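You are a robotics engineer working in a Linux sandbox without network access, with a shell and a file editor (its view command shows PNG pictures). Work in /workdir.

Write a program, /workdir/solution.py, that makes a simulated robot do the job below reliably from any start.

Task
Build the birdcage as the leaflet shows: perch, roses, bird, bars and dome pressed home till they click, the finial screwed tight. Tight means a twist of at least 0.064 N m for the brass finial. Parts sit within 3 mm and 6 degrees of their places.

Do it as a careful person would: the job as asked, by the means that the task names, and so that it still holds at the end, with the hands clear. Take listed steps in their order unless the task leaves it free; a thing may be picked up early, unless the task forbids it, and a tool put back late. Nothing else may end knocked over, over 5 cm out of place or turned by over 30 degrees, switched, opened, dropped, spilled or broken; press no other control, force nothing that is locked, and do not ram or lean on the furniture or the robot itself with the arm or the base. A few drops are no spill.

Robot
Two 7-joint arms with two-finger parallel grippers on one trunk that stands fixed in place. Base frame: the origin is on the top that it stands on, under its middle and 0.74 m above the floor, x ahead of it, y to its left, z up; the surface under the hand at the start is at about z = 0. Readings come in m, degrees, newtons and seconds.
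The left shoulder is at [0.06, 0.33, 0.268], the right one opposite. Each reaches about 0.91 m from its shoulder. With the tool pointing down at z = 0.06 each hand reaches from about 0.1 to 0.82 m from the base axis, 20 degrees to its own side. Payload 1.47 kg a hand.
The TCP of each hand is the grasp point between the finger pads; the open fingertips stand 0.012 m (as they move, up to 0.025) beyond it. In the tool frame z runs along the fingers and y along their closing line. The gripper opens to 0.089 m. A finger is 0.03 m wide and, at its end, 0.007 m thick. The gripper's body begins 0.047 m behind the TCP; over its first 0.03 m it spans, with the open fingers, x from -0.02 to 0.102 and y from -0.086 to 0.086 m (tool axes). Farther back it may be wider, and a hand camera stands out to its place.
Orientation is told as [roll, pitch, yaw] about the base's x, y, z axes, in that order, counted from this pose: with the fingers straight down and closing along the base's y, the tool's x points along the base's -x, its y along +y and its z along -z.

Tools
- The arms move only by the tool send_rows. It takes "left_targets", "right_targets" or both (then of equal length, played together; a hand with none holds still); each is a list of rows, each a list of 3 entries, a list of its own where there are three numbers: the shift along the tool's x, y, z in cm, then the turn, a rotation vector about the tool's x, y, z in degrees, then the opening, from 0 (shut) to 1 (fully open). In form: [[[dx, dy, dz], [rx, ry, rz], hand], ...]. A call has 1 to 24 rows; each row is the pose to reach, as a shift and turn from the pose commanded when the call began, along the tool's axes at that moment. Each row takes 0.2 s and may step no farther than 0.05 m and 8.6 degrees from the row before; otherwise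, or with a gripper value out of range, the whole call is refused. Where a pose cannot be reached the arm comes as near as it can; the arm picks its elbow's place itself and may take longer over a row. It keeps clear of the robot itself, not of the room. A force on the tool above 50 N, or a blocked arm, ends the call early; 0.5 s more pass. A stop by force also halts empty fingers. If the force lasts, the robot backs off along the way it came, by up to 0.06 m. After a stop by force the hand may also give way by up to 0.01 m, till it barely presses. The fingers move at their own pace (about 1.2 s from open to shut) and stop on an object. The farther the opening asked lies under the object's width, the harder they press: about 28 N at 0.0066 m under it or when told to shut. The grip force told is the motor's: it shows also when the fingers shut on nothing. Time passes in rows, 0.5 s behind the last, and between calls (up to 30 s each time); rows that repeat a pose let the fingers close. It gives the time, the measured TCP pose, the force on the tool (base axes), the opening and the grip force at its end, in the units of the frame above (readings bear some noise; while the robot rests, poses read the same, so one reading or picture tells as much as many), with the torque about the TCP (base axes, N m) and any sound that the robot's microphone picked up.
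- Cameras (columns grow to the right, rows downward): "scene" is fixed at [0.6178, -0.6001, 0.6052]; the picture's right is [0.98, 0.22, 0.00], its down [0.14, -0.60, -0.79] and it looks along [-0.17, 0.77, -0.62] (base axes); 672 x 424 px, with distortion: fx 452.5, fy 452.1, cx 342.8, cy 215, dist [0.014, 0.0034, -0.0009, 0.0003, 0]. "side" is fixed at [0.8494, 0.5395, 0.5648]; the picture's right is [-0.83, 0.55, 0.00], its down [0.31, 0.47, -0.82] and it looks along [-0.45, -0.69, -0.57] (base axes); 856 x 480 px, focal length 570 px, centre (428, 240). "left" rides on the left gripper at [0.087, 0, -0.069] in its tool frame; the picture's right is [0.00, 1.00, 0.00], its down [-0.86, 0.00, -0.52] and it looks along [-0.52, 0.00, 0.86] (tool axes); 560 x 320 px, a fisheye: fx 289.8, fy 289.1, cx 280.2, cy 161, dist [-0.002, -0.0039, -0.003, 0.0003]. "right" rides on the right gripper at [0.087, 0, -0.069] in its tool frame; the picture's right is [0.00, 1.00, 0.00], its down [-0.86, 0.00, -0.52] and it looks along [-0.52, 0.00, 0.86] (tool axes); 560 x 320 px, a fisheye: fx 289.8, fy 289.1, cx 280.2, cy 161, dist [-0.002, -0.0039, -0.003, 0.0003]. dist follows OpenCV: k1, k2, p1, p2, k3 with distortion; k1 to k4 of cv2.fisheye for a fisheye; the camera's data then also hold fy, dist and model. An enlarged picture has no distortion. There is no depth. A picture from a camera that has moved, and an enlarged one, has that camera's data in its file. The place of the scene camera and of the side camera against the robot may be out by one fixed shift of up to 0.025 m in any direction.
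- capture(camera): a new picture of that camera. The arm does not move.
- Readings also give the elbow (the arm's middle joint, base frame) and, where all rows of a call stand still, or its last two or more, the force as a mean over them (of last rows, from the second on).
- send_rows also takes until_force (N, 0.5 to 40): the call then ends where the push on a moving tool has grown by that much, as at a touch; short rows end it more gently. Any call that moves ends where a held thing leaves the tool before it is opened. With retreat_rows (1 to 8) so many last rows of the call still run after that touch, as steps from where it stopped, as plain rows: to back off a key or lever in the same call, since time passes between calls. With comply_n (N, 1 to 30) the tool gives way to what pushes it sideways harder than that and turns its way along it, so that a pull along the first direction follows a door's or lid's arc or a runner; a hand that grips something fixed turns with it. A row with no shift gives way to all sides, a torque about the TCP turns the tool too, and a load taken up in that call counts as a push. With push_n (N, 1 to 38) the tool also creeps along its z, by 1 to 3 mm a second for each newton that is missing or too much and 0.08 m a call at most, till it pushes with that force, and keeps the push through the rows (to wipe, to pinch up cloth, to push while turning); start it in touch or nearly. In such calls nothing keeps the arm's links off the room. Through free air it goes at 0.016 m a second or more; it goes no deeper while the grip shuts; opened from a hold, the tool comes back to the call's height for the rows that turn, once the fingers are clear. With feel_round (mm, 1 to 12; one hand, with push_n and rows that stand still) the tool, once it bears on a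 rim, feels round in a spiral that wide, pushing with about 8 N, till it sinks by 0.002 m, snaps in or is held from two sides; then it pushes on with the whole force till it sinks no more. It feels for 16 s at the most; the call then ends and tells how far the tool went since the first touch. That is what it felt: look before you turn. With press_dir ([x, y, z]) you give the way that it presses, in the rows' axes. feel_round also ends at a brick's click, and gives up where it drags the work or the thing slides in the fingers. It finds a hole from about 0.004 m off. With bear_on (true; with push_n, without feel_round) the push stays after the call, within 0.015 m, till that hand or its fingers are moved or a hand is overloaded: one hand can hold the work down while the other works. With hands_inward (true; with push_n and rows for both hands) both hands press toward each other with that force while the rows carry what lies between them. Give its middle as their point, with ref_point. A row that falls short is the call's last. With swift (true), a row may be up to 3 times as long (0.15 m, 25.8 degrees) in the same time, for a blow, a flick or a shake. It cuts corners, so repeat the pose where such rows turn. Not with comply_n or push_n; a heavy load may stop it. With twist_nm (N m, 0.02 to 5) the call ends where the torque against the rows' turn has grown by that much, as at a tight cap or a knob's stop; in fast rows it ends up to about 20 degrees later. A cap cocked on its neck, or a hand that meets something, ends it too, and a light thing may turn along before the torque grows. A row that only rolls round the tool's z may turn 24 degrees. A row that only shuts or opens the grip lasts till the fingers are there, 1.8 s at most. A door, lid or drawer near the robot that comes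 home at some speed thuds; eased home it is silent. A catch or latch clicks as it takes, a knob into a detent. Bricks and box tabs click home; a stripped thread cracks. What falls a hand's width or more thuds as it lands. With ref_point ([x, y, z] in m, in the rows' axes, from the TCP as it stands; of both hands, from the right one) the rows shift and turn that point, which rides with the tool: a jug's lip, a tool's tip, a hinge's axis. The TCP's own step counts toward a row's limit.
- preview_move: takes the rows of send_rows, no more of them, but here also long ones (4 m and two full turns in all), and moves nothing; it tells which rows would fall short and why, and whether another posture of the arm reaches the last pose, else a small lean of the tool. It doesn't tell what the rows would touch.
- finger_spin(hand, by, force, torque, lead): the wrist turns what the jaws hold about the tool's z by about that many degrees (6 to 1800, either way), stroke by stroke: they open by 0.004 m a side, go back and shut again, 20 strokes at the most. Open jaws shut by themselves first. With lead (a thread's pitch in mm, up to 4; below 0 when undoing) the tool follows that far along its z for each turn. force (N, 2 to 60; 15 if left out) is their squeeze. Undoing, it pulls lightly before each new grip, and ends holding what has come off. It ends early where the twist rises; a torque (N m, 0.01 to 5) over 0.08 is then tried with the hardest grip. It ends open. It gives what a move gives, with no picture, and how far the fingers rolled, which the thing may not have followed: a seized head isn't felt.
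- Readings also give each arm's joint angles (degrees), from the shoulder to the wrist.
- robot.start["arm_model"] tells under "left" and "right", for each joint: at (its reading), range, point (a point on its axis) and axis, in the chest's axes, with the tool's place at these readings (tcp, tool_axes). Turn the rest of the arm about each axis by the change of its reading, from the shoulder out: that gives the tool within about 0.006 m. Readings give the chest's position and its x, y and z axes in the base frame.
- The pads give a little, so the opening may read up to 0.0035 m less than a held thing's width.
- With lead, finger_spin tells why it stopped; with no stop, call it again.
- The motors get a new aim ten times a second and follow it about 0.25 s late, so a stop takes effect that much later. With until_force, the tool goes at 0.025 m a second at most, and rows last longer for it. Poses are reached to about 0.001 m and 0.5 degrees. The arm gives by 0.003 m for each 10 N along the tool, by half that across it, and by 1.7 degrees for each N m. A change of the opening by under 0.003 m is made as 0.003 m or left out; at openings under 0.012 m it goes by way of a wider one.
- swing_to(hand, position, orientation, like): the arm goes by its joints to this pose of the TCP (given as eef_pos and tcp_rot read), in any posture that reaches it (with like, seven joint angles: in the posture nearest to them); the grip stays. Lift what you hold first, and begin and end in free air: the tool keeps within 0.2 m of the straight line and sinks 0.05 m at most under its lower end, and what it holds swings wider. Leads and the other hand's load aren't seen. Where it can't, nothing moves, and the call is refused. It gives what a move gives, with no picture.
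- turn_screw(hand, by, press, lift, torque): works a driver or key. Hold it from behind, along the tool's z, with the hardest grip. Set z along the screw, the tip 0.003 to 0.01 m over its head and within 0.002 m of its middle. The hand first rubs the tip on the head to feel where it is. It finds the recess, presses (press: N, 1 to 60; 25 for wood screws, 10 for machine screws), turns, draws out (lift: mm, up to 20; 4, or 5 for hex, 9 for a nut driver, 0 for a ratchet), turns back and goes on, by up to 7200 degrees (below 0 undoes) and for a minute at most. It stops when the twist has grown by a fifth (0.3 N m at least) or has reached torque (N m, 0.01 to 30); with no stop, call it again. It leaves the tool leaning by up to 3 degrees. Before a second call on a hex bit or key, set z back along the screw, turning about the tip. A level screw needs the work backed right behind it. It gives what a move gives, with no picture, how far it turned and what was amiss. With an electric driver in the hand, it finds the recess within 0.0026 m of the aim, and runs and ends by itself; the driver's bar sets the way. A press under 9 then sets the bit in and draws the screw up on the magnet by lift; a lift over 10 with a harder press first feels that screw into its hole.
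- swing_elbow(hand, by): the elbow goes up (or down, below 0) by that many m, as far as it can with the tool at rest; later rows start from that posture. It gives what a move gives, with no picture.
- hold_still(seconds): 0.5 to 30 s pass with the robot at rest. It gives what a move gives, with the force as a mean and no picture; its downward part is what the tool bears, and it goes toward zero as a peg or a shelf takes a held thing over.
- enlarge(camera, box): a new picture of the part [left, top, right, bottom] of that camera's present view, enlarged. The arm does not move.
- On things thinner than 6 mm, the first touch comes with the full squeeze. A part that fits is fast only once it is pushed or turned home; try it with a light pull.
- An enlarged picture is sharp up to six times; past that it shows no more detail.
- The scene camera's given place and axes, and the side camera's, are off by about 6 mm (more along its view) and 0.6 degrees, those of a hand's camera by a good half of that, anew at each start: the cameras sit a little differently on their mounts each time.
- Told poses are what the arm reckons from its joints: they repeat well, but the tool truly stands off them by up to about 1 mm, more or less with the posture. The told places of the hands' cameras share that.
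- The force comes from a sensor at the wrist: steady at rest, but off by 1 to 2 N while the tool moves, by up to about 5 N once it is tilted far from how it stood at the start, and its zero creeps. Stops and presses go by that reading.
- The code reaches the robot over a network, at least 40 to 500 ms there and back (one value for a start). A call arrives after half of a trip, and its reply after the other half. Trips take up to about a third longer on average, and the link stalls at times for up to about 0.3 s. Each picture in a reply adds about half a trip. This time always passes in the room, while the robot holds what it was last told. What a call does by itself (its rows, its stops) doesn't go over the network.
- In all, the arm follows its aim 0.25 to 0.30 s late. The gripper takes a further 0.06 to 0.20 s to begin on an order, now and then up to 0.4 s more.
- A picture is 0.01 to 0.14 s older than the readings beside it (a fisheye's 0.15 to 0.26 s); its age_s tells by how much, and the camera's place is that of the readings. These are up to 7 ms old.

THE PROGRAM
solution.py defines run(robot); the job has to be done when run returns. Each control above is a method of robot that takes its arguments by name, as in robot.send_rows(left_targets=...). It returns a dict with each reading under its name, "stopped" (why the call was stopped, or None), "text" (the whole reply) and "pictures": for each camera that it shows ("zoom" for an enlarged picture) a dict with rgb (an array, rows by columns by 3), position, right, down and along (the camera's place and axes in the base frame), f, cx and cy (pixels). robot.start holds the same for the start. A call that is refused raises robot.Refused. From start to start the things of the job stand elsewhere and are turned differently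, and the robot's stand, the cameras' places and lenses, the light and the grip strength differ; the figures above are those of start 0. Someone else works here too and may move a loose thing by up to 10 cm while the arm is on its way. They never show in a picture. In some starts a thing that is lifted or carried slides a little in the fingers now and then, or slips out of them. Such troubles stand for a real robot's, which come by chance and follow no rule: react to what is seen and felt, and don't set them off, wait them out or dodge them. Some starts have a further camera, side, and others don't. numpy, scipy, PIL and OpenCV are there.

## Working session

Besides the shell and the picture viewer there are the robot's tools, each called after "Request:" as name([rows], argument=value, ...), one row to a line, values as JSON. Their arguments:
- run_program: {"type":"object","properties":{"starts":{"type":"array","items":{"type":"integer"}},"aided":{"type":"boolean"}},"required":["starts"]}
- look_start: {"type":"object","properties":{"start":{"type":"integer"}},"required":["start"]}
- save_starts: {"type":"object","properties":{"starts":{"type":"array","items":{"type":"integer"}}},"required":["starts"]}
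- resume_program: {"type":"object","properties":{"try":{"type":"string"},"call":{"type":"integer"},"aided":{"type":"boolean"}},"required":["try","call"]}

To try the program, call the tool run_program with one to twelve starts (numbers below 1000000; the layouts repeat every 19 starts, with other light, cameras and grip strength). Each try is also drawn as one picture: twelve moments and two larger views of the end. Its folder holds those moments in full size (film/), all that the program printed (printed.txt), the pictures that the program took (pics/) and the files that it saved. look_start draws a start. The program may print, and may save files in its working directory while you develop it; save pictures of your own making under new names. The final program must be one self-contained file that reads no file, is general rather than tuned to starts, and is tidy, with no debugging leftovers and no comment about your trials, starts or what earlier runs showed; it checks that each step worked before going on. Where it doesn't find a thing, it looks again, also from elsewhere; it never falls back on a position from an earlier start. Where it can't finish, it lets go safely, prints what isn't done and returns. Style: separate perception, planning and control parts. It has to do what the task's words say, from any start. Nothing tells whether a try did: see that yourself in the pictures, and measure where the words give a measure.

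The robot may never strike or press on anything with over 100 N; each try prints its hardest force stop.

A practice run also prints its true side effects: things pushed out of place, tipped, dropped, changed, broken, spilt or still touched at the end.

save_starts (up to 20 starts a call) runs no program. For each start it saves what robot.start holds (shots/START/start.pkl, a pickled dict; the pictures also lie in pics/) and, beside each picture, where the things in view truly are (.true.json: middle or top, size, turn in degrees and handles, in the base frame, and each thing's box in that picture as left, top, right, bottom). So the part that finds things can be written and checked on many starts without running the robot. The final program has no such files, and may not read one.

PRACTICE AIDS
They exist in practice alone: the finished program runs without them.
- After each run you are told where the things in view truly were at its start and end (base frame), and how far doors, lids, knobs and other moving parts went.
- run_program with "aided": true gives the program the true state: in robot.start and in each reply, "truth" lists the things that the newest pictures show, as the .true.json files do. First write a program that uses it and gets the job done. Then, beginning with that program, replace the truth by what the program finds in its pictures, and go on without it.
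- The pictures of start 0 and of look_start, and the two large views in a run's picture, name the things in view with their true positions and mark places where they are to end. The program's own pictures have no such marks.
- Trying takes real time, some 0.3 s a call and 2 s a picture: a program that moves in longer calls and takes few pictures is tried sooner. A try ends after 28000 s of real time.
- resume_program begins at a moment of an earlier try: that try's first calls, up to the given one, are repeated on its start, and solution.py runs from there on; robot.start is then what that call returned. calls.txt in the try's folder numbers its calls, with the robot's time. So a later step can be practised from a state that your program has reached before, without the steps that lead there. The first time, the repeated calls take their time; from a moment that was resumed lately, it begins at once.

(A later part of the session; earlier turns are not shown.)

```bash
cd /workdir; cat src/g_job.py; cat build.py; cat dev/e3.py; cat dev/x2.py; cat dev/t63.py
```

```text
# ======================================================================================================
# The job
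# ======================================================================================================

STEPS = [(kind, pose(turn(Z, 90 if kind is bird else 0), np.array(seat) * MM)) for kind, seats in (
    (perch, [ORIGIN]), (rose, ROSE_HOLES), (bird, [41 * Z]), (bar, BAR_HOLES), (ring, [100 * Z]), (dome, [109 * Z]),
    (finial, [171 * Z])) for seat in seats]
PECKS = [ORIGIN] * 2 + [radius * MM * heading(angle) for radius in (0.6, 1.3) for angle in (0, 180, 60, 240, 120, 300)]
OUTLOOKS = (0.43, 0), (0.46, -0.05), (0.38, 0.04)      # the x and the sideways shift of one survey after another
ATTEMPTS = 9
TOUCH = 3.0               # N
HOVER = 25 * MM
STROKE = 270              # degrees of the wrist's roll for one grip on the finial
PITCH = 1 * MM
TIGHT = 0.12              # N m; well above the 0.064 asked for, as the torque reads up to 0.02 off


class Builder:
    def __init__(self, robot):
        self.link = Link(robot)
        self.hands = [Hand(self.link, name) for name in ('left', 'right')]
        self.scene = Scene()
        self.plan = Planner(self.scene, self.hands)
        self.outlooks = itertools.cycle(OUTLOOKS)

    def holder(self):
        return next((hand for hand in self.hands if hand.load), None)

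    # Getting about

    def travel(self, hand, tool):
        """Takes a hand to a pose, if need be by way of its resting place."""
        def went(aim):
            for above, beyond, joints in self.plan.routes(hand, aim):
                note('route', hand.name, above[:3, 3], beyond[:3, 3], aim[:3, 3], np.degrees(joints).round())
                hand.move(above)
                if hand.swing(beyond, joints):
                    hand.move(aim)
                    return True
            return False

        if tool is None:
            raise Mishap(f'the {hand.name} hand has no room')
        if not (went(tool) or went(self.plan.rest(hand)) and went(tool)):
            raise Mishap(f'the {hand.name} hand has no way to its aim')

    def park(self, hand):
        if np.linalg.norm((hand.pose - self.plan.rest(hand))[:3, 3]) > 0.03:
            self.travel(hand, self.plan.rest(hand))

    def set_fingers(self, hand, opening):
        """Moves the empty fingers, at the hand's resting place if they could touch something where they are."""
        room = self.plan.room_for(hand)
        if min(room.gripper_gap(hand.pose, round(width, 3)) for width in np.linspace(hand.opening, opening, 6)) < 0.01:
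            self.park(hand)
        hand.grip(opening)

    def work_with(self, hand, tool):
        self.park(self.plan.other(hand))
        self.travel(hand, tool)

    # Looking

    def scan(self):
        """For each hand, wide and enlarged views of its half of the table from straight above."""
        views, (x, aside) = {hand: [] for hand in self.hands}, next(self.outlooks)
        for hand, y in itertools.product(self.hands, np.add((0.07, 0.22, 0.4), aside)):
            if not hand.load and hand.asked < FULL_OPENING:
                self.set_fingers(hand, FULL_OPENING)
            self.work_with(hand, camera_aimed(hand, np.array([x, hand.arm.side * y, 0]), 0.37, -Z, hand.arm.side * Y))
            views[hand].append(hand.look())
            views[hand] += [hand.enlarge(hand.lens.size * (column, 0.45), hand.lens.size[0] / 6) for column in (0.37, 0.63)]
        return views

    def calibrate(self, hand):
        """Finds how a hand's camera sits on it, from three views of the plinth between which only the wrist rolls."""
        centre, views = np.r_[self.scene.plinth.place[:2, 3], PLINTH_TOP], []
        self.work_with(hand, fingers_down(centre + 0.22 * Z, 40 * hand.arm.side))
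        hand.shift(-0.078 * Z)
        for yaw in (40, 140, 240):
            self.travel(hand, fingers_down(centre + 0.142 * Z, yaw * hand.arm.side))
            views.append(hand.look_at(centre, 0.14))
        hand.shift(0.078 * Z)
        result = fit(HOLES, pose(axes(Z, self.scene.plinth.place[:3, 0]), centre), views,
                     spread((5, 5, 0.05), (0.2, 0.2, 3)), 12 * MM, camera_leeway=spread(4, 0.5))
        views = [replace(view, camera=view.camera @ result.camera_error) for view in views]
        self.scene.plinth.place = self.scene.cage_turned(result.place, views, 45)
        note('calibrate', hand.name, result.score, result.place[:3, 3], twist_to(np.eye(4), result.camera_error) / spread(1, 1),
             views=views, shape=HOLES, place=self.scene.plinth.place)
        if result.score < 0.7:
            raise Mishap('the plinth is not where it was seen')
        hand.eye, hand.calibrated = hand.eye @ result.camera_error, True
        return result.camera_error

    def survey(self):
        views = self.scan()
        everything = sum(views.values(), [])
        if self.scene.plinth is None:
            self.scene.read_fixtures(everything)
        if not self.scene.read_plinth(everything):
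            raise Mishap('the plinth is not to be seen')
        for hand in reversed(self.hands):
            if not hand.calibrated:
                error = self.calibrate(hand)
                for view in views[hand]:
                    view.camera = view.camera @ error
                self.scene.read_fixtures(everything)
        placed = [thing.kind for thing in self.scene.built + [hand.load for hand in self.hands if hand.load]]
        self.scene.read_things(everything, {kind: kind.count - placed.count(kind) for kind, _ in STEPS},
                               Thing(*STEPS[len(self.scene.built)]))
        self.scene.known = True
        note('survey', scene=self.scene, views=everything)

    def inspect(self, hand, thing, views):
        """Adds the hand's view of a loose thing to the views, and sets the thing's place by them."""
        views.append(hand.look_at(thing.middle, 2 * thing.kind.shape.radius + 0.035))
        self.scene.known = self.scene.refit(thing, views) if len(views) > 1 else self.scene.find_again(thing, views[0])
        note('inspect', thing.kind.name, self.scene.known, thing.score, thing.middle, thing.place[:3, 2],
             views=views, shape=thing.kind.shape, place=thing.place)
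        if not self.scene.known:
            raise Mishap(f'the {thing.kind.name} is not where it was seen')

    def gauge(self, hand):
        """Measures how the load sits in the fingers, from three sides with the other hand's camera."""
        load, watcher, views = hand.load, self.plan.other(hand), []
        if load.kind in (ring, dome):
            views = [hand.look_at(carry(hand.pose, load.middle), 0.15).relative_to(hand.pose)]
            result = fit_round(load.kind.shape, load.place, views, spread(3, 4), 6 * MM)
        else:
            self.park(watcher)
            watcher.grip(FULL_OPENING)
            point, shown, watching = self.plan.gauging(hand)
            self.work_with(hand, shown[0])
            self.travel(watcher, watching)
            for tool in shown:
                self.travel(hand, tool)
                view = watcher.look_at(carry(hand.pose, load.middle), 2 * load.kind.shape.radius + 0.02)
                views.append(view.behind(gripper_solids(hand.opening), hand.pose).relative_to(hand.pose))
            result = fit_held(load, views)
        note('gauge', load.kind.name, result.score, twist_to(load.place, result.place) / spread(1, 1),
             twist_to(np.eye(4), result.camera_error) / spread(1, 1),
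             views=views, shape=load.kind.shape, place=result.place, error=result.camera_error)
        if result.score < 0.4:
            raise BadGrip(f'the {load.kind.name} is not to be made out in the fingers')
        load.place = result.place

    def sight(self, hand, tool):
        """Looks at the cage from two sides above a pose of the tool, and tells that pose anew by what it sees."""
        before, views, load, host = self.scene.plinth.place, [], hand.load, HOSTS[hand.load.kind]
        for post in self.plan.sighting(hand, shifted(tool, (load.kind.peg + HOVER) * Z)):
            self.work_with(hand, post)
            view = hand.look_at(carry(before, host.middle), 0.15)
            views.append(view.behind(load.kind.shape.solids, hand.pose @ load.place))
        self.scene.known = self.scene.refit_cage(views, host)
        if not self.scene.known:
            raise Mishap('the cage is not where it was seen')
        return self.scene.plinth.place @ inverse(before) @ tool

    # Taking parts

    def reach(self, hand, tool):
        """Comes in along the fingers, stopping at a touch."""
        hand.move(backed(tool, (tool[:3, 3] - hand.aim[:3, 3]) @ tool[:3, 2]))
        if hand.move(backed(tool, 6 * MM), step=4 * MM, until_force=5) or hand.move(tool, step=1.5 * MM, until_force=4):
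            short = (tool[:3, 3] - hand.pose[:3, 3]) @ tool[:3, 2]
            note('reach touched', short / MM, hand.push)
            if short > 4 * MM:
                raise Mishap(f'the {hand.name} hand met something on its way in')
            hand.move(backed(tool, short + MM))

    def pick_up(self, kind, goal):
        sequel = self.plan.sequel(kind, goal)
        thing, pick = self.plan.choosing(kind, sequel)
        if thing is None:
            self.scene.known = False
            raise Mishap(f'no {kind.name} is to be seen')
        hand, views = pick.hand if pick else self.hands[int(thing.middle[1] < 0)], []
        self.set_fingers(hand, FULL_OPENING)
        for _ in range(1 if pick and kind is not rose else 2):
            self.work_with(hand, self.plan.viewpoint(hand, thing, unlike=pick.tool if pick and not views else hand.pose))
            self.inspect(hand, thing, views)
        for _ in range(3):
            pick, planned = self.plan.picking(thing, sequel)[1], thing.place
            if pick is None:
                break
            hand = pick.hand
            note('pick', hand.name, pick.grasp.rough or GRASPS[kind].index(pick.grasp), pick.grasp.fits, pick.tool[:3, 3], pick.tool[:3, 2], pick.opening)
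            self.set_fingers(hand, pick.opening)
            self.work_with(hand, backed(pick.tool, STAND_OFF))
            self.inspect(hand, thing, views)
            tool = thing.place @ inverse(planned) @ pick.tool
            if self.plan.still_good(pick, tool, thing):
                self.plan.in_vain.append(tool)
                self.reach(hand, tool)
                hand.grasp(kind, pick.grasp)
                self.plan.in_vain.clear()
                self.scene.loose.remove(thing)
                hand.move(self.plan.withdrawal(hand), step=0.01)
                return hand
        thing.score = 0
        raise Mishap(f'there is no room to take the {kind.name}')

    def hand_over(self, giver, tool, pick):
        taker, kind = pick.hand, giver.load.kind
        self.set_fingers(taker, pick.opening)
        self.work_with(giver, tool)
        self.travel(taker, backed(pick.tool, STAND_OFF))
        planned, size = giver.load.place, 2 * kind.shape.radius + 0.025
        if kind is rose:
            views = [taker.look_at(carry(giver.pose, giver.load.middle), size).relative_to(giver.pose)]
            result = fit_rose([planned], views)
        else:
            views = [hand.look_at(carry(giver.pose, giver.load.middle), size).behind(gripper_solids(other.opening), other.pose)
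                     .relative_to(giver.pose) for hand, other in ((giver, taker), (taker, giver))]
            result = fit_swung(kind.shape, planned, views)
        note('handover', result.score, twist_to(planned, result.place) / spread(1, 1), views=views, shape=kind.shape,
             place=result.place)
        if result.score < 0.3:
            raise BadGrip(f'the {kind.name} is not to be made out in the fingers')
        self.reach(taker, giver.pose @ result.place @ inverse(giver.pose @ planned) @ pick.tool)
        taker.grasp(kind, pick.grasp)
        giver.leave(5 * MM, STAND_OFF + 0.02)
        return taker

    def set_down(self, hand, place):
        thing, tool = Thing(hand.load.kind, place), place @ inverse(hand.load.place)
        self.work_with(hand, shifted(tool, 0.03 * Z))
        hand.move(shifted(tool, -3 * MM * Z), step=1.5 * MM, until_force=TOUCH)
        hand.move(shifted(hand.pose, MM * Z))
        hand.leave(4 * MM)
        self.scene.loose.append(thing)

    def take(self, kind, goal):
        """Tells the hand that ends up holding a part of this kind in a way in which it can be fitted."""
        for _ in range(4):
            hand = self.holder() or self.pick_up(kind, goal)
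            if not hand.held_by.fits and not hand.held_by.rough:
                _, meeting = self.plan.handover(hand, kind, hand.load.place, hand.opening)
                hand = self.hand_over(hand, *meeting) if meeting else hand
            if hand.held_by.fits:
                return hand
            _, place = self.plan.setting_down(hand, kind, hand.load.place, hand.opening)
            if place is None:
                raise BadGrip(f'the {kind.name} cannot be set down the way it is held')
            self.set_down(hand, place)
        raise Mishap(f'the {kind.name} cannot be turned upright')

    # Fitting parts

    def enter(self, hand, tool):
        """Lowers the load half way into its seat, trying the spots round about if it lands on the rim."""
        peg = hand.load.kind.peg
        foot = carry(hand.load.place, -peg * Z)
        for peck in PECKS:
            hand.move(shifted(tool, peck + (peg + 3 * MM) * Z), step=8 * MM, rest=1)
            hand.tare()
            hand.move(shifted(tool, peck + (peg - 6.5 * MM) * Z), step=MM, until_force=7)
            depth = peg + tool[2, 3] - hand.pose[2, 3]
            note('peck', peck / MM, depth / MM, hand.push, (carry(hand.pose, foot) - carry(tool, foot)) / MM)
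            if depth > hand.load.kind.entry:
                return
            hand.shift(4 * MM * Z)
        hand.shift(HOVER * Z)
        raise Mishap(f'the {hand.load.kind.name} did not find its seat')

    def check_unturned(self, hand):
        """The dome enters its round seat any way round, so only a look tells if it has turned in the fingers."""
        before = hand.load.place
        self.gauge(hand)
        if angle_between(before[:3, 0], hand.load.place[:3, 0]) > 3:
            hand.shift((hand.load.kind.peg + HOVER) * Z, step=3 * MM)
            raise Mishap(f'the {hand.load.kind.name} has turned in the fingers')

    def snap(self, hand, tool, thing):
        """Presses the load home as this thing and lets go of it; the ring just comes to lie on the bars."""
        kind, self.link.clicked = thing.kind, False
        self.enter(hand, tool)
        if kind is dome:
            self.check_unturned(hand)
        with contextlib.suppress(Loss):
            hand.press(kind.force, tool[2, 3] - 5 * MM)
        note('pressed', self.link.clicked, (hand.pose[:3, 3] - tool[:3, 3]) / MM)
        home = hand.pose[2, 3] < tool[2, 3] + 2.5 * MM if kind is ring else self.link.clicked
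        if hand.load and not home and kind is not rose:
            hand.move(shifted(tool, (kind.peg + HOVER) * Z), step=3 * MM)
            raise BadGrip(f'the {kind.name} did not go home')
        hand.leave(3 * MM)
        if not home:
            self.tamp(hand, thing)

    def tamp(self, hand, thing):
        """Presses a thing that stands in its seat home with the shut fingers."""
        known, self.scene.known, tool = self.scene.known, False, self.plan.tamping(hand, thing)
        if tool is not None:
            self.set_fingers(hand, 0)
            self.travel(hand, shifted(tool, STAND_OFF * Z))
            hand.move(shifted(tool, (thing.kind.peg + 3 * MM) * Z), rest=1)
            hand.tare()
            hand.move(tool, step=MM, until_force=TOUCH)
            hand.press(thing.kind.force, tool[2, 3] - 4 * MM)
            note('tamped', self.link.clicked, (hand.pose[:3, 3] - tool[:3, 3]) / MM)
            hand.shift(STAND_OFF * Z, step=0.01)
        if not self.link.clicked:
            raise Mishap(f'the {thing.kind.name} did not go home')
        self.scene.known = known

    def screw(self, hand, tool):
        """Screws the finial down stroke by stroke and tightens it, bearing on it so that the cage doesn't turn along."""
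        axis, grasp = carry(tool, hand.load.place[:3, 3]), hand.held_by
        hand.move(shifted(tool, (finial.peg + HOVER) * Z))
        hand.roll(-STROKE / 2 - hand.arm.roll_sense * np.degrees(hand.joints[6]), axis)
        self.enter(hand, shifted(hand.aim, -(finial.peg + HOVER) * Z))
        start, seated = pose(hand.aim[:3, :3], hand.pose[:3, 3]), False
        axis = carry(start, hand.load.place[:3, 3])
        for stroke in range(1, 13):
            hand.move(shifted(start, (hand.pose[2, 3] - start[2, 3] - 5 * MM) * Z), step=2 * MM)
            if seated and hand.tighten(axis, TIGHT):
                hand.relax()
                hand.leave(3 * MM)
                return
            seated = hand.roll(STROKE - turned_from(start, hand.aim), axis, twist_nm=0.07)
            note('stroke', stroke, seated, hand.push, (hand.pose[:3, 3] - tool[:3, 3]) / MM, np.degrees(hand.joints[6]))
            hand.relax()
            hand.let_go(4 * MM)
            hand.roll(-turned_from(start, hand.aim), axis)
            height = max(start[2, 3] - stroke * STROKE / 360 * PITCH, tool[2, 3]) + MM
            hand.move(shifted(start, (height - start[2, 3]) * Z))
            hand.tare()
            hand.grasp(finial, grasp)
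        hand.leave(3 * MM)
        raise Mishap('the finial did not get tight')

    def fit_part(self, kind, seat):
        hand = self.take(kind, self.scene.plinth.place @ seat)
        self.gauge(hand)
        _, tool = self.plan.seating(hand, kind, hand.load.place, self.scene.plinth.place @ seat, hand.opening)
        if tool is None:
            raise BadGrip(f'there is no room to fit the {kind.name}')
        tool = self.sight(hand, tool)
        note('ready', builder=self)
        if kind is finial:
            self.screw(hand, tool)
        else:
            self.snap(hand, tool, Thing(kind, self.scene.plinth.place @ seat))
        self.scene.built.append(Thing(kind, seat))

    # The job as a whole

    def draw_back(self):
        for hand in self.hands:
            clear = self.plan.way_out(hand)
            if clear is not None:
                note('way out', hand.name, (clear - hand.pose)[:3, 3] / MM)
                hand.aim = hand.pose
                hand.move(clear, step=5 * MM, until_force=8)

    def put_down(self, hand):
        """Lowers the load over a free spot, whichever way it sits in the fingers, and lets go of it there."""
        self.scene.known = False
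        self.work_with(hand, self.plan.lowering(hand))
        hand.shift((BOARD_HEIGHT + fingertips(hand.opening) + 2 * MM - hand.aim[2, 3]) * Z, step=4 * MM, until_force=TOUCH)
        hand.leave(5 * MM, 0.12)

    def attempt(self, action, *arguments):
        """Tells whether an action worked, and prints what went wrong if it didn't."""
        try:
            action(*arguments)
        except Mishap as mishap:
            print(f'{mishap}.'.capitalize())
            self.scene.known &= not isinstance(mishap, Loss)
            if action != self.draw_back:
                self.attempt(self.draw_back)
            if isinstance(mishap, BadGrip):
                self.attempt(self.put_down, self.holder())
            return False
        return True

    def next_step(self):
        note('step', len(self.scene.built), builder=self)
        if not self.scene.known:
            self.survey()
            note('step', len(self.scene.built), 'surveyed', builder=self)
        self.fit_part(*STEPS[len(self.scene.built)])

    def build(self):
        failures = 0
        while len(self.scene.built) < len(STEPS) and failures < ATTEMPTS:
            failures = 0 if self.attempt(self.next_step) else failures + 1
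            self.scene.known &= failures == 0 or failures % 2 == 1
            if failures % 4 == 3 and self.holder():
                self.attempt(self.put_down, self.holder())
        if self.holder():
            self.attempt(self.put_down, self.holder())
        for hand in self.hands:
            self.attempt(self.park, hand)
        left = [kind.name for kind, _ in STEPS[len(self.scene.built):]]
        print(f'Not fitted: {", ".join(left)}.' if left else 'The birdcage is built.')


def run(robot):
    Builder(robot).build()
"""build.py final | dev [stop=N] [resume=path] [exp=file]"""
import sys,glob,ast,base64
src=''.join(open(f).read() for f in sorted(glob.glob('/workdir/src/*.py')))
opt=dict(a.split('=') for a in sys.argv[2:])
if sys.argv[1]=='final':
    drop=set()
    for n in ast.walk(ast.parse(src)):
        if isinstance(n,ast.Expr) and isinstance(n.value,ast.Call) and getattr(n.value.func,'id','')=='note': drop|=set(range(n.lineno,n.end_lineno+1))
    src=''.join(l for i,l in enumerate(src.splitlines(True),1) if i not in drop)
else:
    res=base64.b64encode(open(opt['resume'],'rb').read()).decode() if 'resume' in opt else None
    src+=f"\n\nSTOP_AT={opt.get('stop',99)}\nRESUME={res!r}\n"+open('/workdir/dev/wrap.py').read()
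    if 'exp' in opt: src+='\n'+open(opt['exp']).read()
compile(src,'solution.py','exec')
open('/workdir/solution.py','w').write(src)
print(len(src.splitlines()),'lines')
# random drops for testing the recovery
DROP = dict(perch=0.25, rose=0.25, bird=0.25, bar=0.15, ring=0.8, dome=0.8, finial=0.8)
def experiment(b):
    rng = np.random.default_rng(int(abs(_D['start']['left_eef_pos'][0]) * 1e6 + abs(_D['start']['right_eef_pos'][1]) * 1e7) + _D['calls'])
    plan, swing = {}, Hand.swing
    def dropping(hand, tool, joints):
        if not hand.load or np.abs(twist_to(hand.aim, tool)).max() < 1e-6:
            return swing(hand, tool, joints)
        step, name = len(b.scene.built), hand.load.kind.name
        if step not in plan:
            plan[step] = int(rng.integers(0, 2 if name in ('ring', 'dome') else 5)) if rng.random() < DROP[name] else -1
        plan[step] -= 1
        if plan[step] != -1:
            return swing(hand, tool, joints)
        way = tool[:3, 3] - hand.aim[:3, 3]
        share = rng.uniform(0.3, 1)
        room = b.plan.room_for(hand)
        if np.linalg.norm(way) > 0.05 and all(b.plan.gap_at(hand, shifted(hand.aim, way * s), room) > 0.01 for s in np.linspace(0, share, 12)):
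            count = int(np.linalg.norm(way) * share / 0.02) + 1
            rows = [[(100 * (way * share * (i + 1) / count) @ hand.aim[:3, :3]).tolist(), [0, 0, 0],
                     float((hand.asked if i < count - 2 else hand.opening + 0.012) / FULL_OPENING)] for i in range(count)]
            hand.link.call('send_rows', **{f'{hand.name}_targets': rows})
            hand.aim = hand.pose
        else:
            swing(hand, tool, joints)
        note('DROP', name, carry(hand.pose, hand.load.middle), hand.pose[:3, 2])
        hand.leave(6 * MM, 0)
        raise Loss(f'the {name} was dropped on purpose')
    Hand.swing = dropping
    b.build()
def experiment(b):
    kind, seat = STEPS[len(b.scene.built)]
    hand = b.take(kind, b.scene.plinth.place @ seat)
    b.gauge(hand)
    hand.load.place = hand.load.place @ pose(turn(X, 180), 9 * MM * Z)
    hand.held_by = replace(hand.held_by, fits=False)
    b.attempt(b.next_step)
    print('built', len(b.scene.built))
    b.attempt(b.next_step)
    print('built', len(b.scene.built))
exec(open("/workdir/dev/off.py").read())
cases={116:79,117:71,120:64,122:63,131:78}
rows=[]
for r in map(int,sys.argv[1:]):
    d=load(f'035_start{r}',cases[r]); s=d['b'].scene; t0=time.time()
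    P=s.plinth.place[:3,3]+0.04*Z; G=slanting_rings(P,[v for v in d['views'] if v.picture.contains(v.project(P),-60).all()]); print(time.time()-t0); found=[s.best_fit(ring,g,d['views'],s.things()) for g in [G]]
    print(r,np.round([t.score for t in found],2),round(time.time()-t0))
    t=max(found,key=lambda t:t.score); print('   ',carry(inverse(s.plinth.place),t.middle)/MM,t.place[:3,2],angle_between(t.place[:3,2],Z))
    pickle.dump(t.place,open(f'/tmp/ring{r}.pkl','wb'))
    vs=sorted(sharpest(d['views'],t.cloud),key=lambda v:v.pixel_size(t.middle))[:3]; ims=[]
    for v in vs:
        u=v.project(t.middle)[0]; k=v.pixel_size(t.middle)/0.0005
        ims.append(cv2.warpAffine(_overlay(v,[(RING,t.place)]),np.array([[k,0,170-k*u[0]],[0,k,150-k*u[1]]]),(340,300)))
    rows.append(np.hstack(ims+[0*ims[0]]*(3-len(ims))))
cv2.imwrite(f'/workdir/v/r{sys.argv[1]}.png',np.vstack(rows))
```

```bash
cd /workdir; sed -n 272,296p src/e_planning.py; cat dev/wrap.py; cat dev/off.py; cat dev/t62.py
```

```text
        if other.load:
            further.append(carry(other.pose, other.load.cloud))
        return Room(self.scene, further=further)

    def posture(self, hand, tool, room):
        """The cost of reaching a pose and the joint angles for it."""
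        best = NO_WAY, None
        for easy in EASY_POSTURES:
            joints = hand.arm.solve(tool, hand.arm.rolled_towards(tool, easy), wrap=True)
            if joints is not None:
                cramp = crowding(room.links_gap(hand.arm, joints), 15 * MM)
                best = min(best, (hand.arm.strain(joints) + cramp, joints), key=lambda pair: pair[0])
                if cramp == 0:
                    break
        return best

    def stance(self, hand, tool, room, watched=None):
        """The cost of the posture in which a hand comes in to a pose, with a point in sight."""
        strain, joints = self.posture(hand, backed(tool, STAND_OFF), room)
        if joints is None or hand.arm.solve(tool, joints) is None:
            return NO_WAY
        return strain + (0 if watched is None else room.sight_cost(watched, (backed(tool, STAND_OFF) @ hand.eye)[:3, 3]))

    def viewpoint(self, hand, thing, unlike=None):
        """A pose from which a hand's camera sees a thing well, from another side than from the pose unlike."""


# ---------------------------------------------------------------- development wrapper
import base64, pickle, time, traceback, os
np.set_printoptions(precision=4, suppress=True, linewidth=200)
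KINDS = {k.name: k for k in (plinth, ring, dome, bird, rose, finial, perch, bar, stand)}
_D = dict(calls=0, t=0.0, log=None, n=0, rec=[], truth={}, pics=0)


class _Stop(Exception):
    pass


def _thing(t): return t and (t.kind.name, t.place, t.score)
def _unthing(t): return t and Thing(KINDS[t[0]], t[1], t[2])


def to_state(b):
    s = b.scene
    sc = {k: v for k, v in vars(s).items() if k not in ('loose', 'plinth', 'built')}
    hands = []
    for h in b.hands:
        d = {k: v for k, v in vars(h).items() if k not in ('link', 'arm', 'lens', 'load', 'held_by')}
        lens = h.lens and {k: getattr(h.lens, k) for k in ('size', 'focal', 'centre', 'fisheye')}
        hands.append((d, lens, _thing(h.load), h.load and vars(h.held_by)))
    return dict(scene=sc, loose=[_thing(t) for t in s.loose], plinth=_thing(s.plinth), built=[_thing(t) for t in s.built],
                hands=hands, start={k: v for k, v in _D['start'].items() if k not in ('pictures', 'truth')},
                readings={k: v for k, v in b.link.readings.items() if k not in ('pictures', 'truth')}, call=_D['calls'])


def from_state(b, st):
    s = b.scene
    vars(s).update(st['scene']); s.leaflet = (np.atleast_1d(s.leaflet[0]), *s.leaflet[1:])
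    s.loose, s.plinth, s.built = [_unthing(t) for t in st['loose']], _unthing(st['plinth']), [_unthing(t) for t in st['built']]
    for h, (d, lens, load, held) in zip(b.hands, st['hands']):
        vars(h).update(d)
        if lens:
            h.lens = Picture.__new__(Picture); vars(h.lens).update(lens)
        h.load, h.held_by = _unthing(load), held and Grasp(**held)
    b.link.readings = st['readings']


def _overlay(view, items, error=None):
    v = view if error is None else replace(view, camera=view.camera @ error)
    im = (255 * (v.picture.rgb[:, :, ::-1] / 255.) ** 0.7).astype(np.uint8).copy()
    im[v.hidden > 0] = im[v.hidden > 0] // 2 + np.uint8([60, 0, 0])
    for sh, pl in items:
        if v.picture.contains(v.project(carry(pl, sh.cloud))).any():
            for u in joined(outline(sh, pl, v))[1][::2]:
                cv2.circle(im, tuple(np.round(u * 16).astype(int)), 8, (0, 255, 0), -1, cv2.LINE_AA, 4)
    return im


def _packed(v):
    p = v.picture
    return dict(index=p.index, camera=v.camera, hidden=np.packbits(v.hidden > 0), shape=v.hidden.shape, cast=p.cast, data=p.data)


_picture_init = Picture.__init__


def _picture(self, data, cast):
    _picture_init(self, data, cast)
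    self.rgb, self.index, self.cast = data['rgb'], data.get('index'), cast
    self.data = {k: v for k, v in data.items() if k != 'rgb'}


Picture.__init__ = _picture


def note(*a, views=None, shape=None, place=None, error=None, scene=None, builder=None, **extra):
    if _D['log'] is None:
        return
    tag = ''
    if views is not None:
        _D['n'] += 1
        tag = f" [{_D['n']:03d}]"
        items = [(t.kind.shape, t.place) for t in scene.things()] if scene else [(shape, place)]
        ims = [_overlay(v, items, error) for v in (views[::3] if scene else views[-4:])]
        top = max(im.shape[0] for im in ims)
        ims = [cv2.copyMakeBorder(im, 0, top - im.shape[0], 0, 0, cv2.BORDER_CONSTANT) for im in ims]
        cv2.imwrite(f"n{_D['n']:03d}_{a[0]}.jpg", np.vstack([np.hstack(ims[:3]), np.hstack(ims[3:])]) if len(ims) == 6 else np.hstack(ims))
        pickle.dump(dict(views=[_packed(v) for v in views], place=place, error=error, text=a, truth=dict(_D['truth']),
                         state=to_state(_D['builder'])), open(f"n{_D['n']:03d}.pkl", 'wb'))
    text = ' '.join(f'{x:.4g}' if isinstance(x, float) else str(np.round(x, 2) if isinstance(x, np.ndarray) and np.abs(x).max() > 1.01 else x) for x in a)
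    print(f"{_D['calls']:4d} {_D['t']:6.1f} {time.process_time():5.0f} {text}{tag}", file=_D['log'], flush=True)
    if scene:
        for t in scene.things():
            print('       ', t.kind.name, f'{t.score:.2f}', (t.middle / MM).round(1), t.place[:3, 2].round(2), file=_D['log'], flush=True)
    if builder:
        pickle.dump(to_state(builder), open(f"state_{_D['calls']:04d}.pkl", 'wb'))
        if len(builder.scene.built) >= STOP_AT and builder.scene.known:
            raise _Stop


class _Robot:
    def __init__(self, robot, start):
        self._robot, self.start, self.Refused = robot, start, robot.Refused

    def __getattr__(self, name):
        def call(**k):
            _D['calls'] += 1
            r = getattr(self._robot, name)(**k)
            _D['t'] = r.get('time_s', _D['t'])
            for p in r.get('pictures', {}).values():
                _D['pics'] += 1
                p['index'] = _D['pics']
                cv2.imwrite(f"p{_D['pics']:03d}.png", p['rgb'][:, :, ::-1])
            if r.get('truth'):
                _D['truth'] = {i: t for i, t in enumerate(r['truth'])}
            heard = [l for l in r['text'].splitlines() if l.startswith('heard')]
            if heard or r.get('stopped') or name == 'finger_spin':
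                note('   ', name, r.get('stopped'), heard, r['text'] if name == 'finger_spin' else '')
            return r
        return call


_print = print


def print(*a, **k):
    _print(*a, **k)
    if 'file' not in k:
        note('PRINT', *a)


def run(robot):
    _D['log'] = open('log.txt', 'w')
    import faulthandler, resource
    faulthandler.enable(_D['log'])
    note('limits', resource.getrlimit(resource.RLIMIT_AS), resource.getrlimit(resource.RLIMIT_DATA), resource.getrlimit(resource.RLIMIT_CPU), cv2.__version__)
    state = RESUME and pickle.loads(base64.b64decode(RESUME))
    _D['start'] = state['start'] if state else robot.start
    _D['calls'] = state['call'] if state else 0
    b = _D['builder'] = Builder(_Robot(robot, _D['start']))
    if state:
        from_state(b, state)
    try:
        if 'experiment' in globals():
            experiment(b)
        else:
            b.build()
    except _Stop:
        pass
    except Exception:
        print(traceback.format_exc()[-1500:])
    print('built', len(b.scene.built), 'time', round(_D['t']), 'cpu', round(time.process_time()), 'MB', resource.getrusage(resource.RUSAGE_SELF).ru_maxrss // 1024)
"""offline: rebuild a Builder from a state or note dump"""
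exec(open("/workdir/dev/lib.py").read())
STOP_AT=99; RESUME=None; _p=print
exec(open('/workdir/dev/wrap.py').read()); print=_p
class Fake:
    Refused=Exception
    def __init__(s,start): s.start=start
def builder(st):
    if isinstance(st,str): st=pickle.load(open(st if st[0]=='/' else '/workdir/runs/'+st,'rb'))
    st=st.get('state',st); b=Builder(Fake(st['start'])); from_state(b,st); return b
def load(run,n):
    d=pickle.load(open(f'/workdir/runs/{run}/n{n:03d}.pkl','rb')); vs=[]
    for v in d['views']:
        rgb=cv2.imread(f"/workdir/runs/{run}/p{v['index']:03d}.png")[:,:,::-1].copy()
        vs.append(View(Picture(dict(v['data'],rgb=rgb),board_hue(rgb,v['cast'])),v['camera'],np.unpackbits(v['hidden'])[:v['shape'][0]*v['shape'][1]].reshape(v['shape'])))
    d['views']=vs; d['b']=builder(d['state']); return d
"""dead-end test: every kind from every rest, by the planner alone"""
exec(open("/workdir/dev/off.py").read())
states={'perch':55,'rose':118,'bird':244,'bar':308,'ring':726,'dome':763,'finial':808}
for name in sys.argv[1:]:
  kind=KINDS[name]
  for up,lift in kind.rests:
    if lift: continue
    for spot,yaw in (((0.5,-0.12),40),((0.3,0.33),200)):
        b=builder(f'042_start150/state_{states[name]:04d}.pkl'); assert STEPS[len(b.scene.built)][0] is kind
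        s=b.scene; s.loose=[t for t in s.loose if t.kind is not kind and np.linalg.norm(t.middle[:2]-spot)>0.07+t.kind.shape.radius]
        goal=s.plinth.place@STEPS[len(s.built)][1]
        t=Thing(kind,pose(turn(Z,yaw),(*spot,s.surface(np.array(spot))))@resting(kind,up,0)); trace=[]; t0=time.time()
        for _ in range(4):
            s.loose.append(t); c,p=b.plan.picking(t,b.plan.sequel(kind,goal)); s.loose.remove(t)
            if p is None: trace.append('NO PICK'); break
            g=p.grasp; trace.append(f"{p.hand.name[0]}{'R' if g.rough else GRASPS[kind].index(g)}({c:.0f})")
            if g.fits: trace.append('fits'); break
            grip=inverse(g.tool)
            if not g.rough and b.plan.handover(p.hand,kind,grip,g.width)[1]: trace.append('handover'); break
            _,place=b.plan.setting_down(p.hand,kind,grip,g.width)
            if place is None: trace.append('NO SETDOWN'); break
            trace.append(f'down z={place[2,2]:.2f}'); t=Thing(kind,place)
        else: trace.append('LOOP')
        print(name,np.round(up,2),spot,' '.join(trace),f'{time.time()-t0:.0f}s',flush=True)
```

```bash
cd /workdir; time python3 dev/t62.py ring 2>&1 | tail -20
```

```text
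ring [0. 0. 1.] (0.5, -0.12) r3(2) fits 0s
ring [0. 0. 1.] (0.3, 0.33) l3(3) fits 0s
real	0m1.265s
user	0m1.388s
sys	0m0.067s
```

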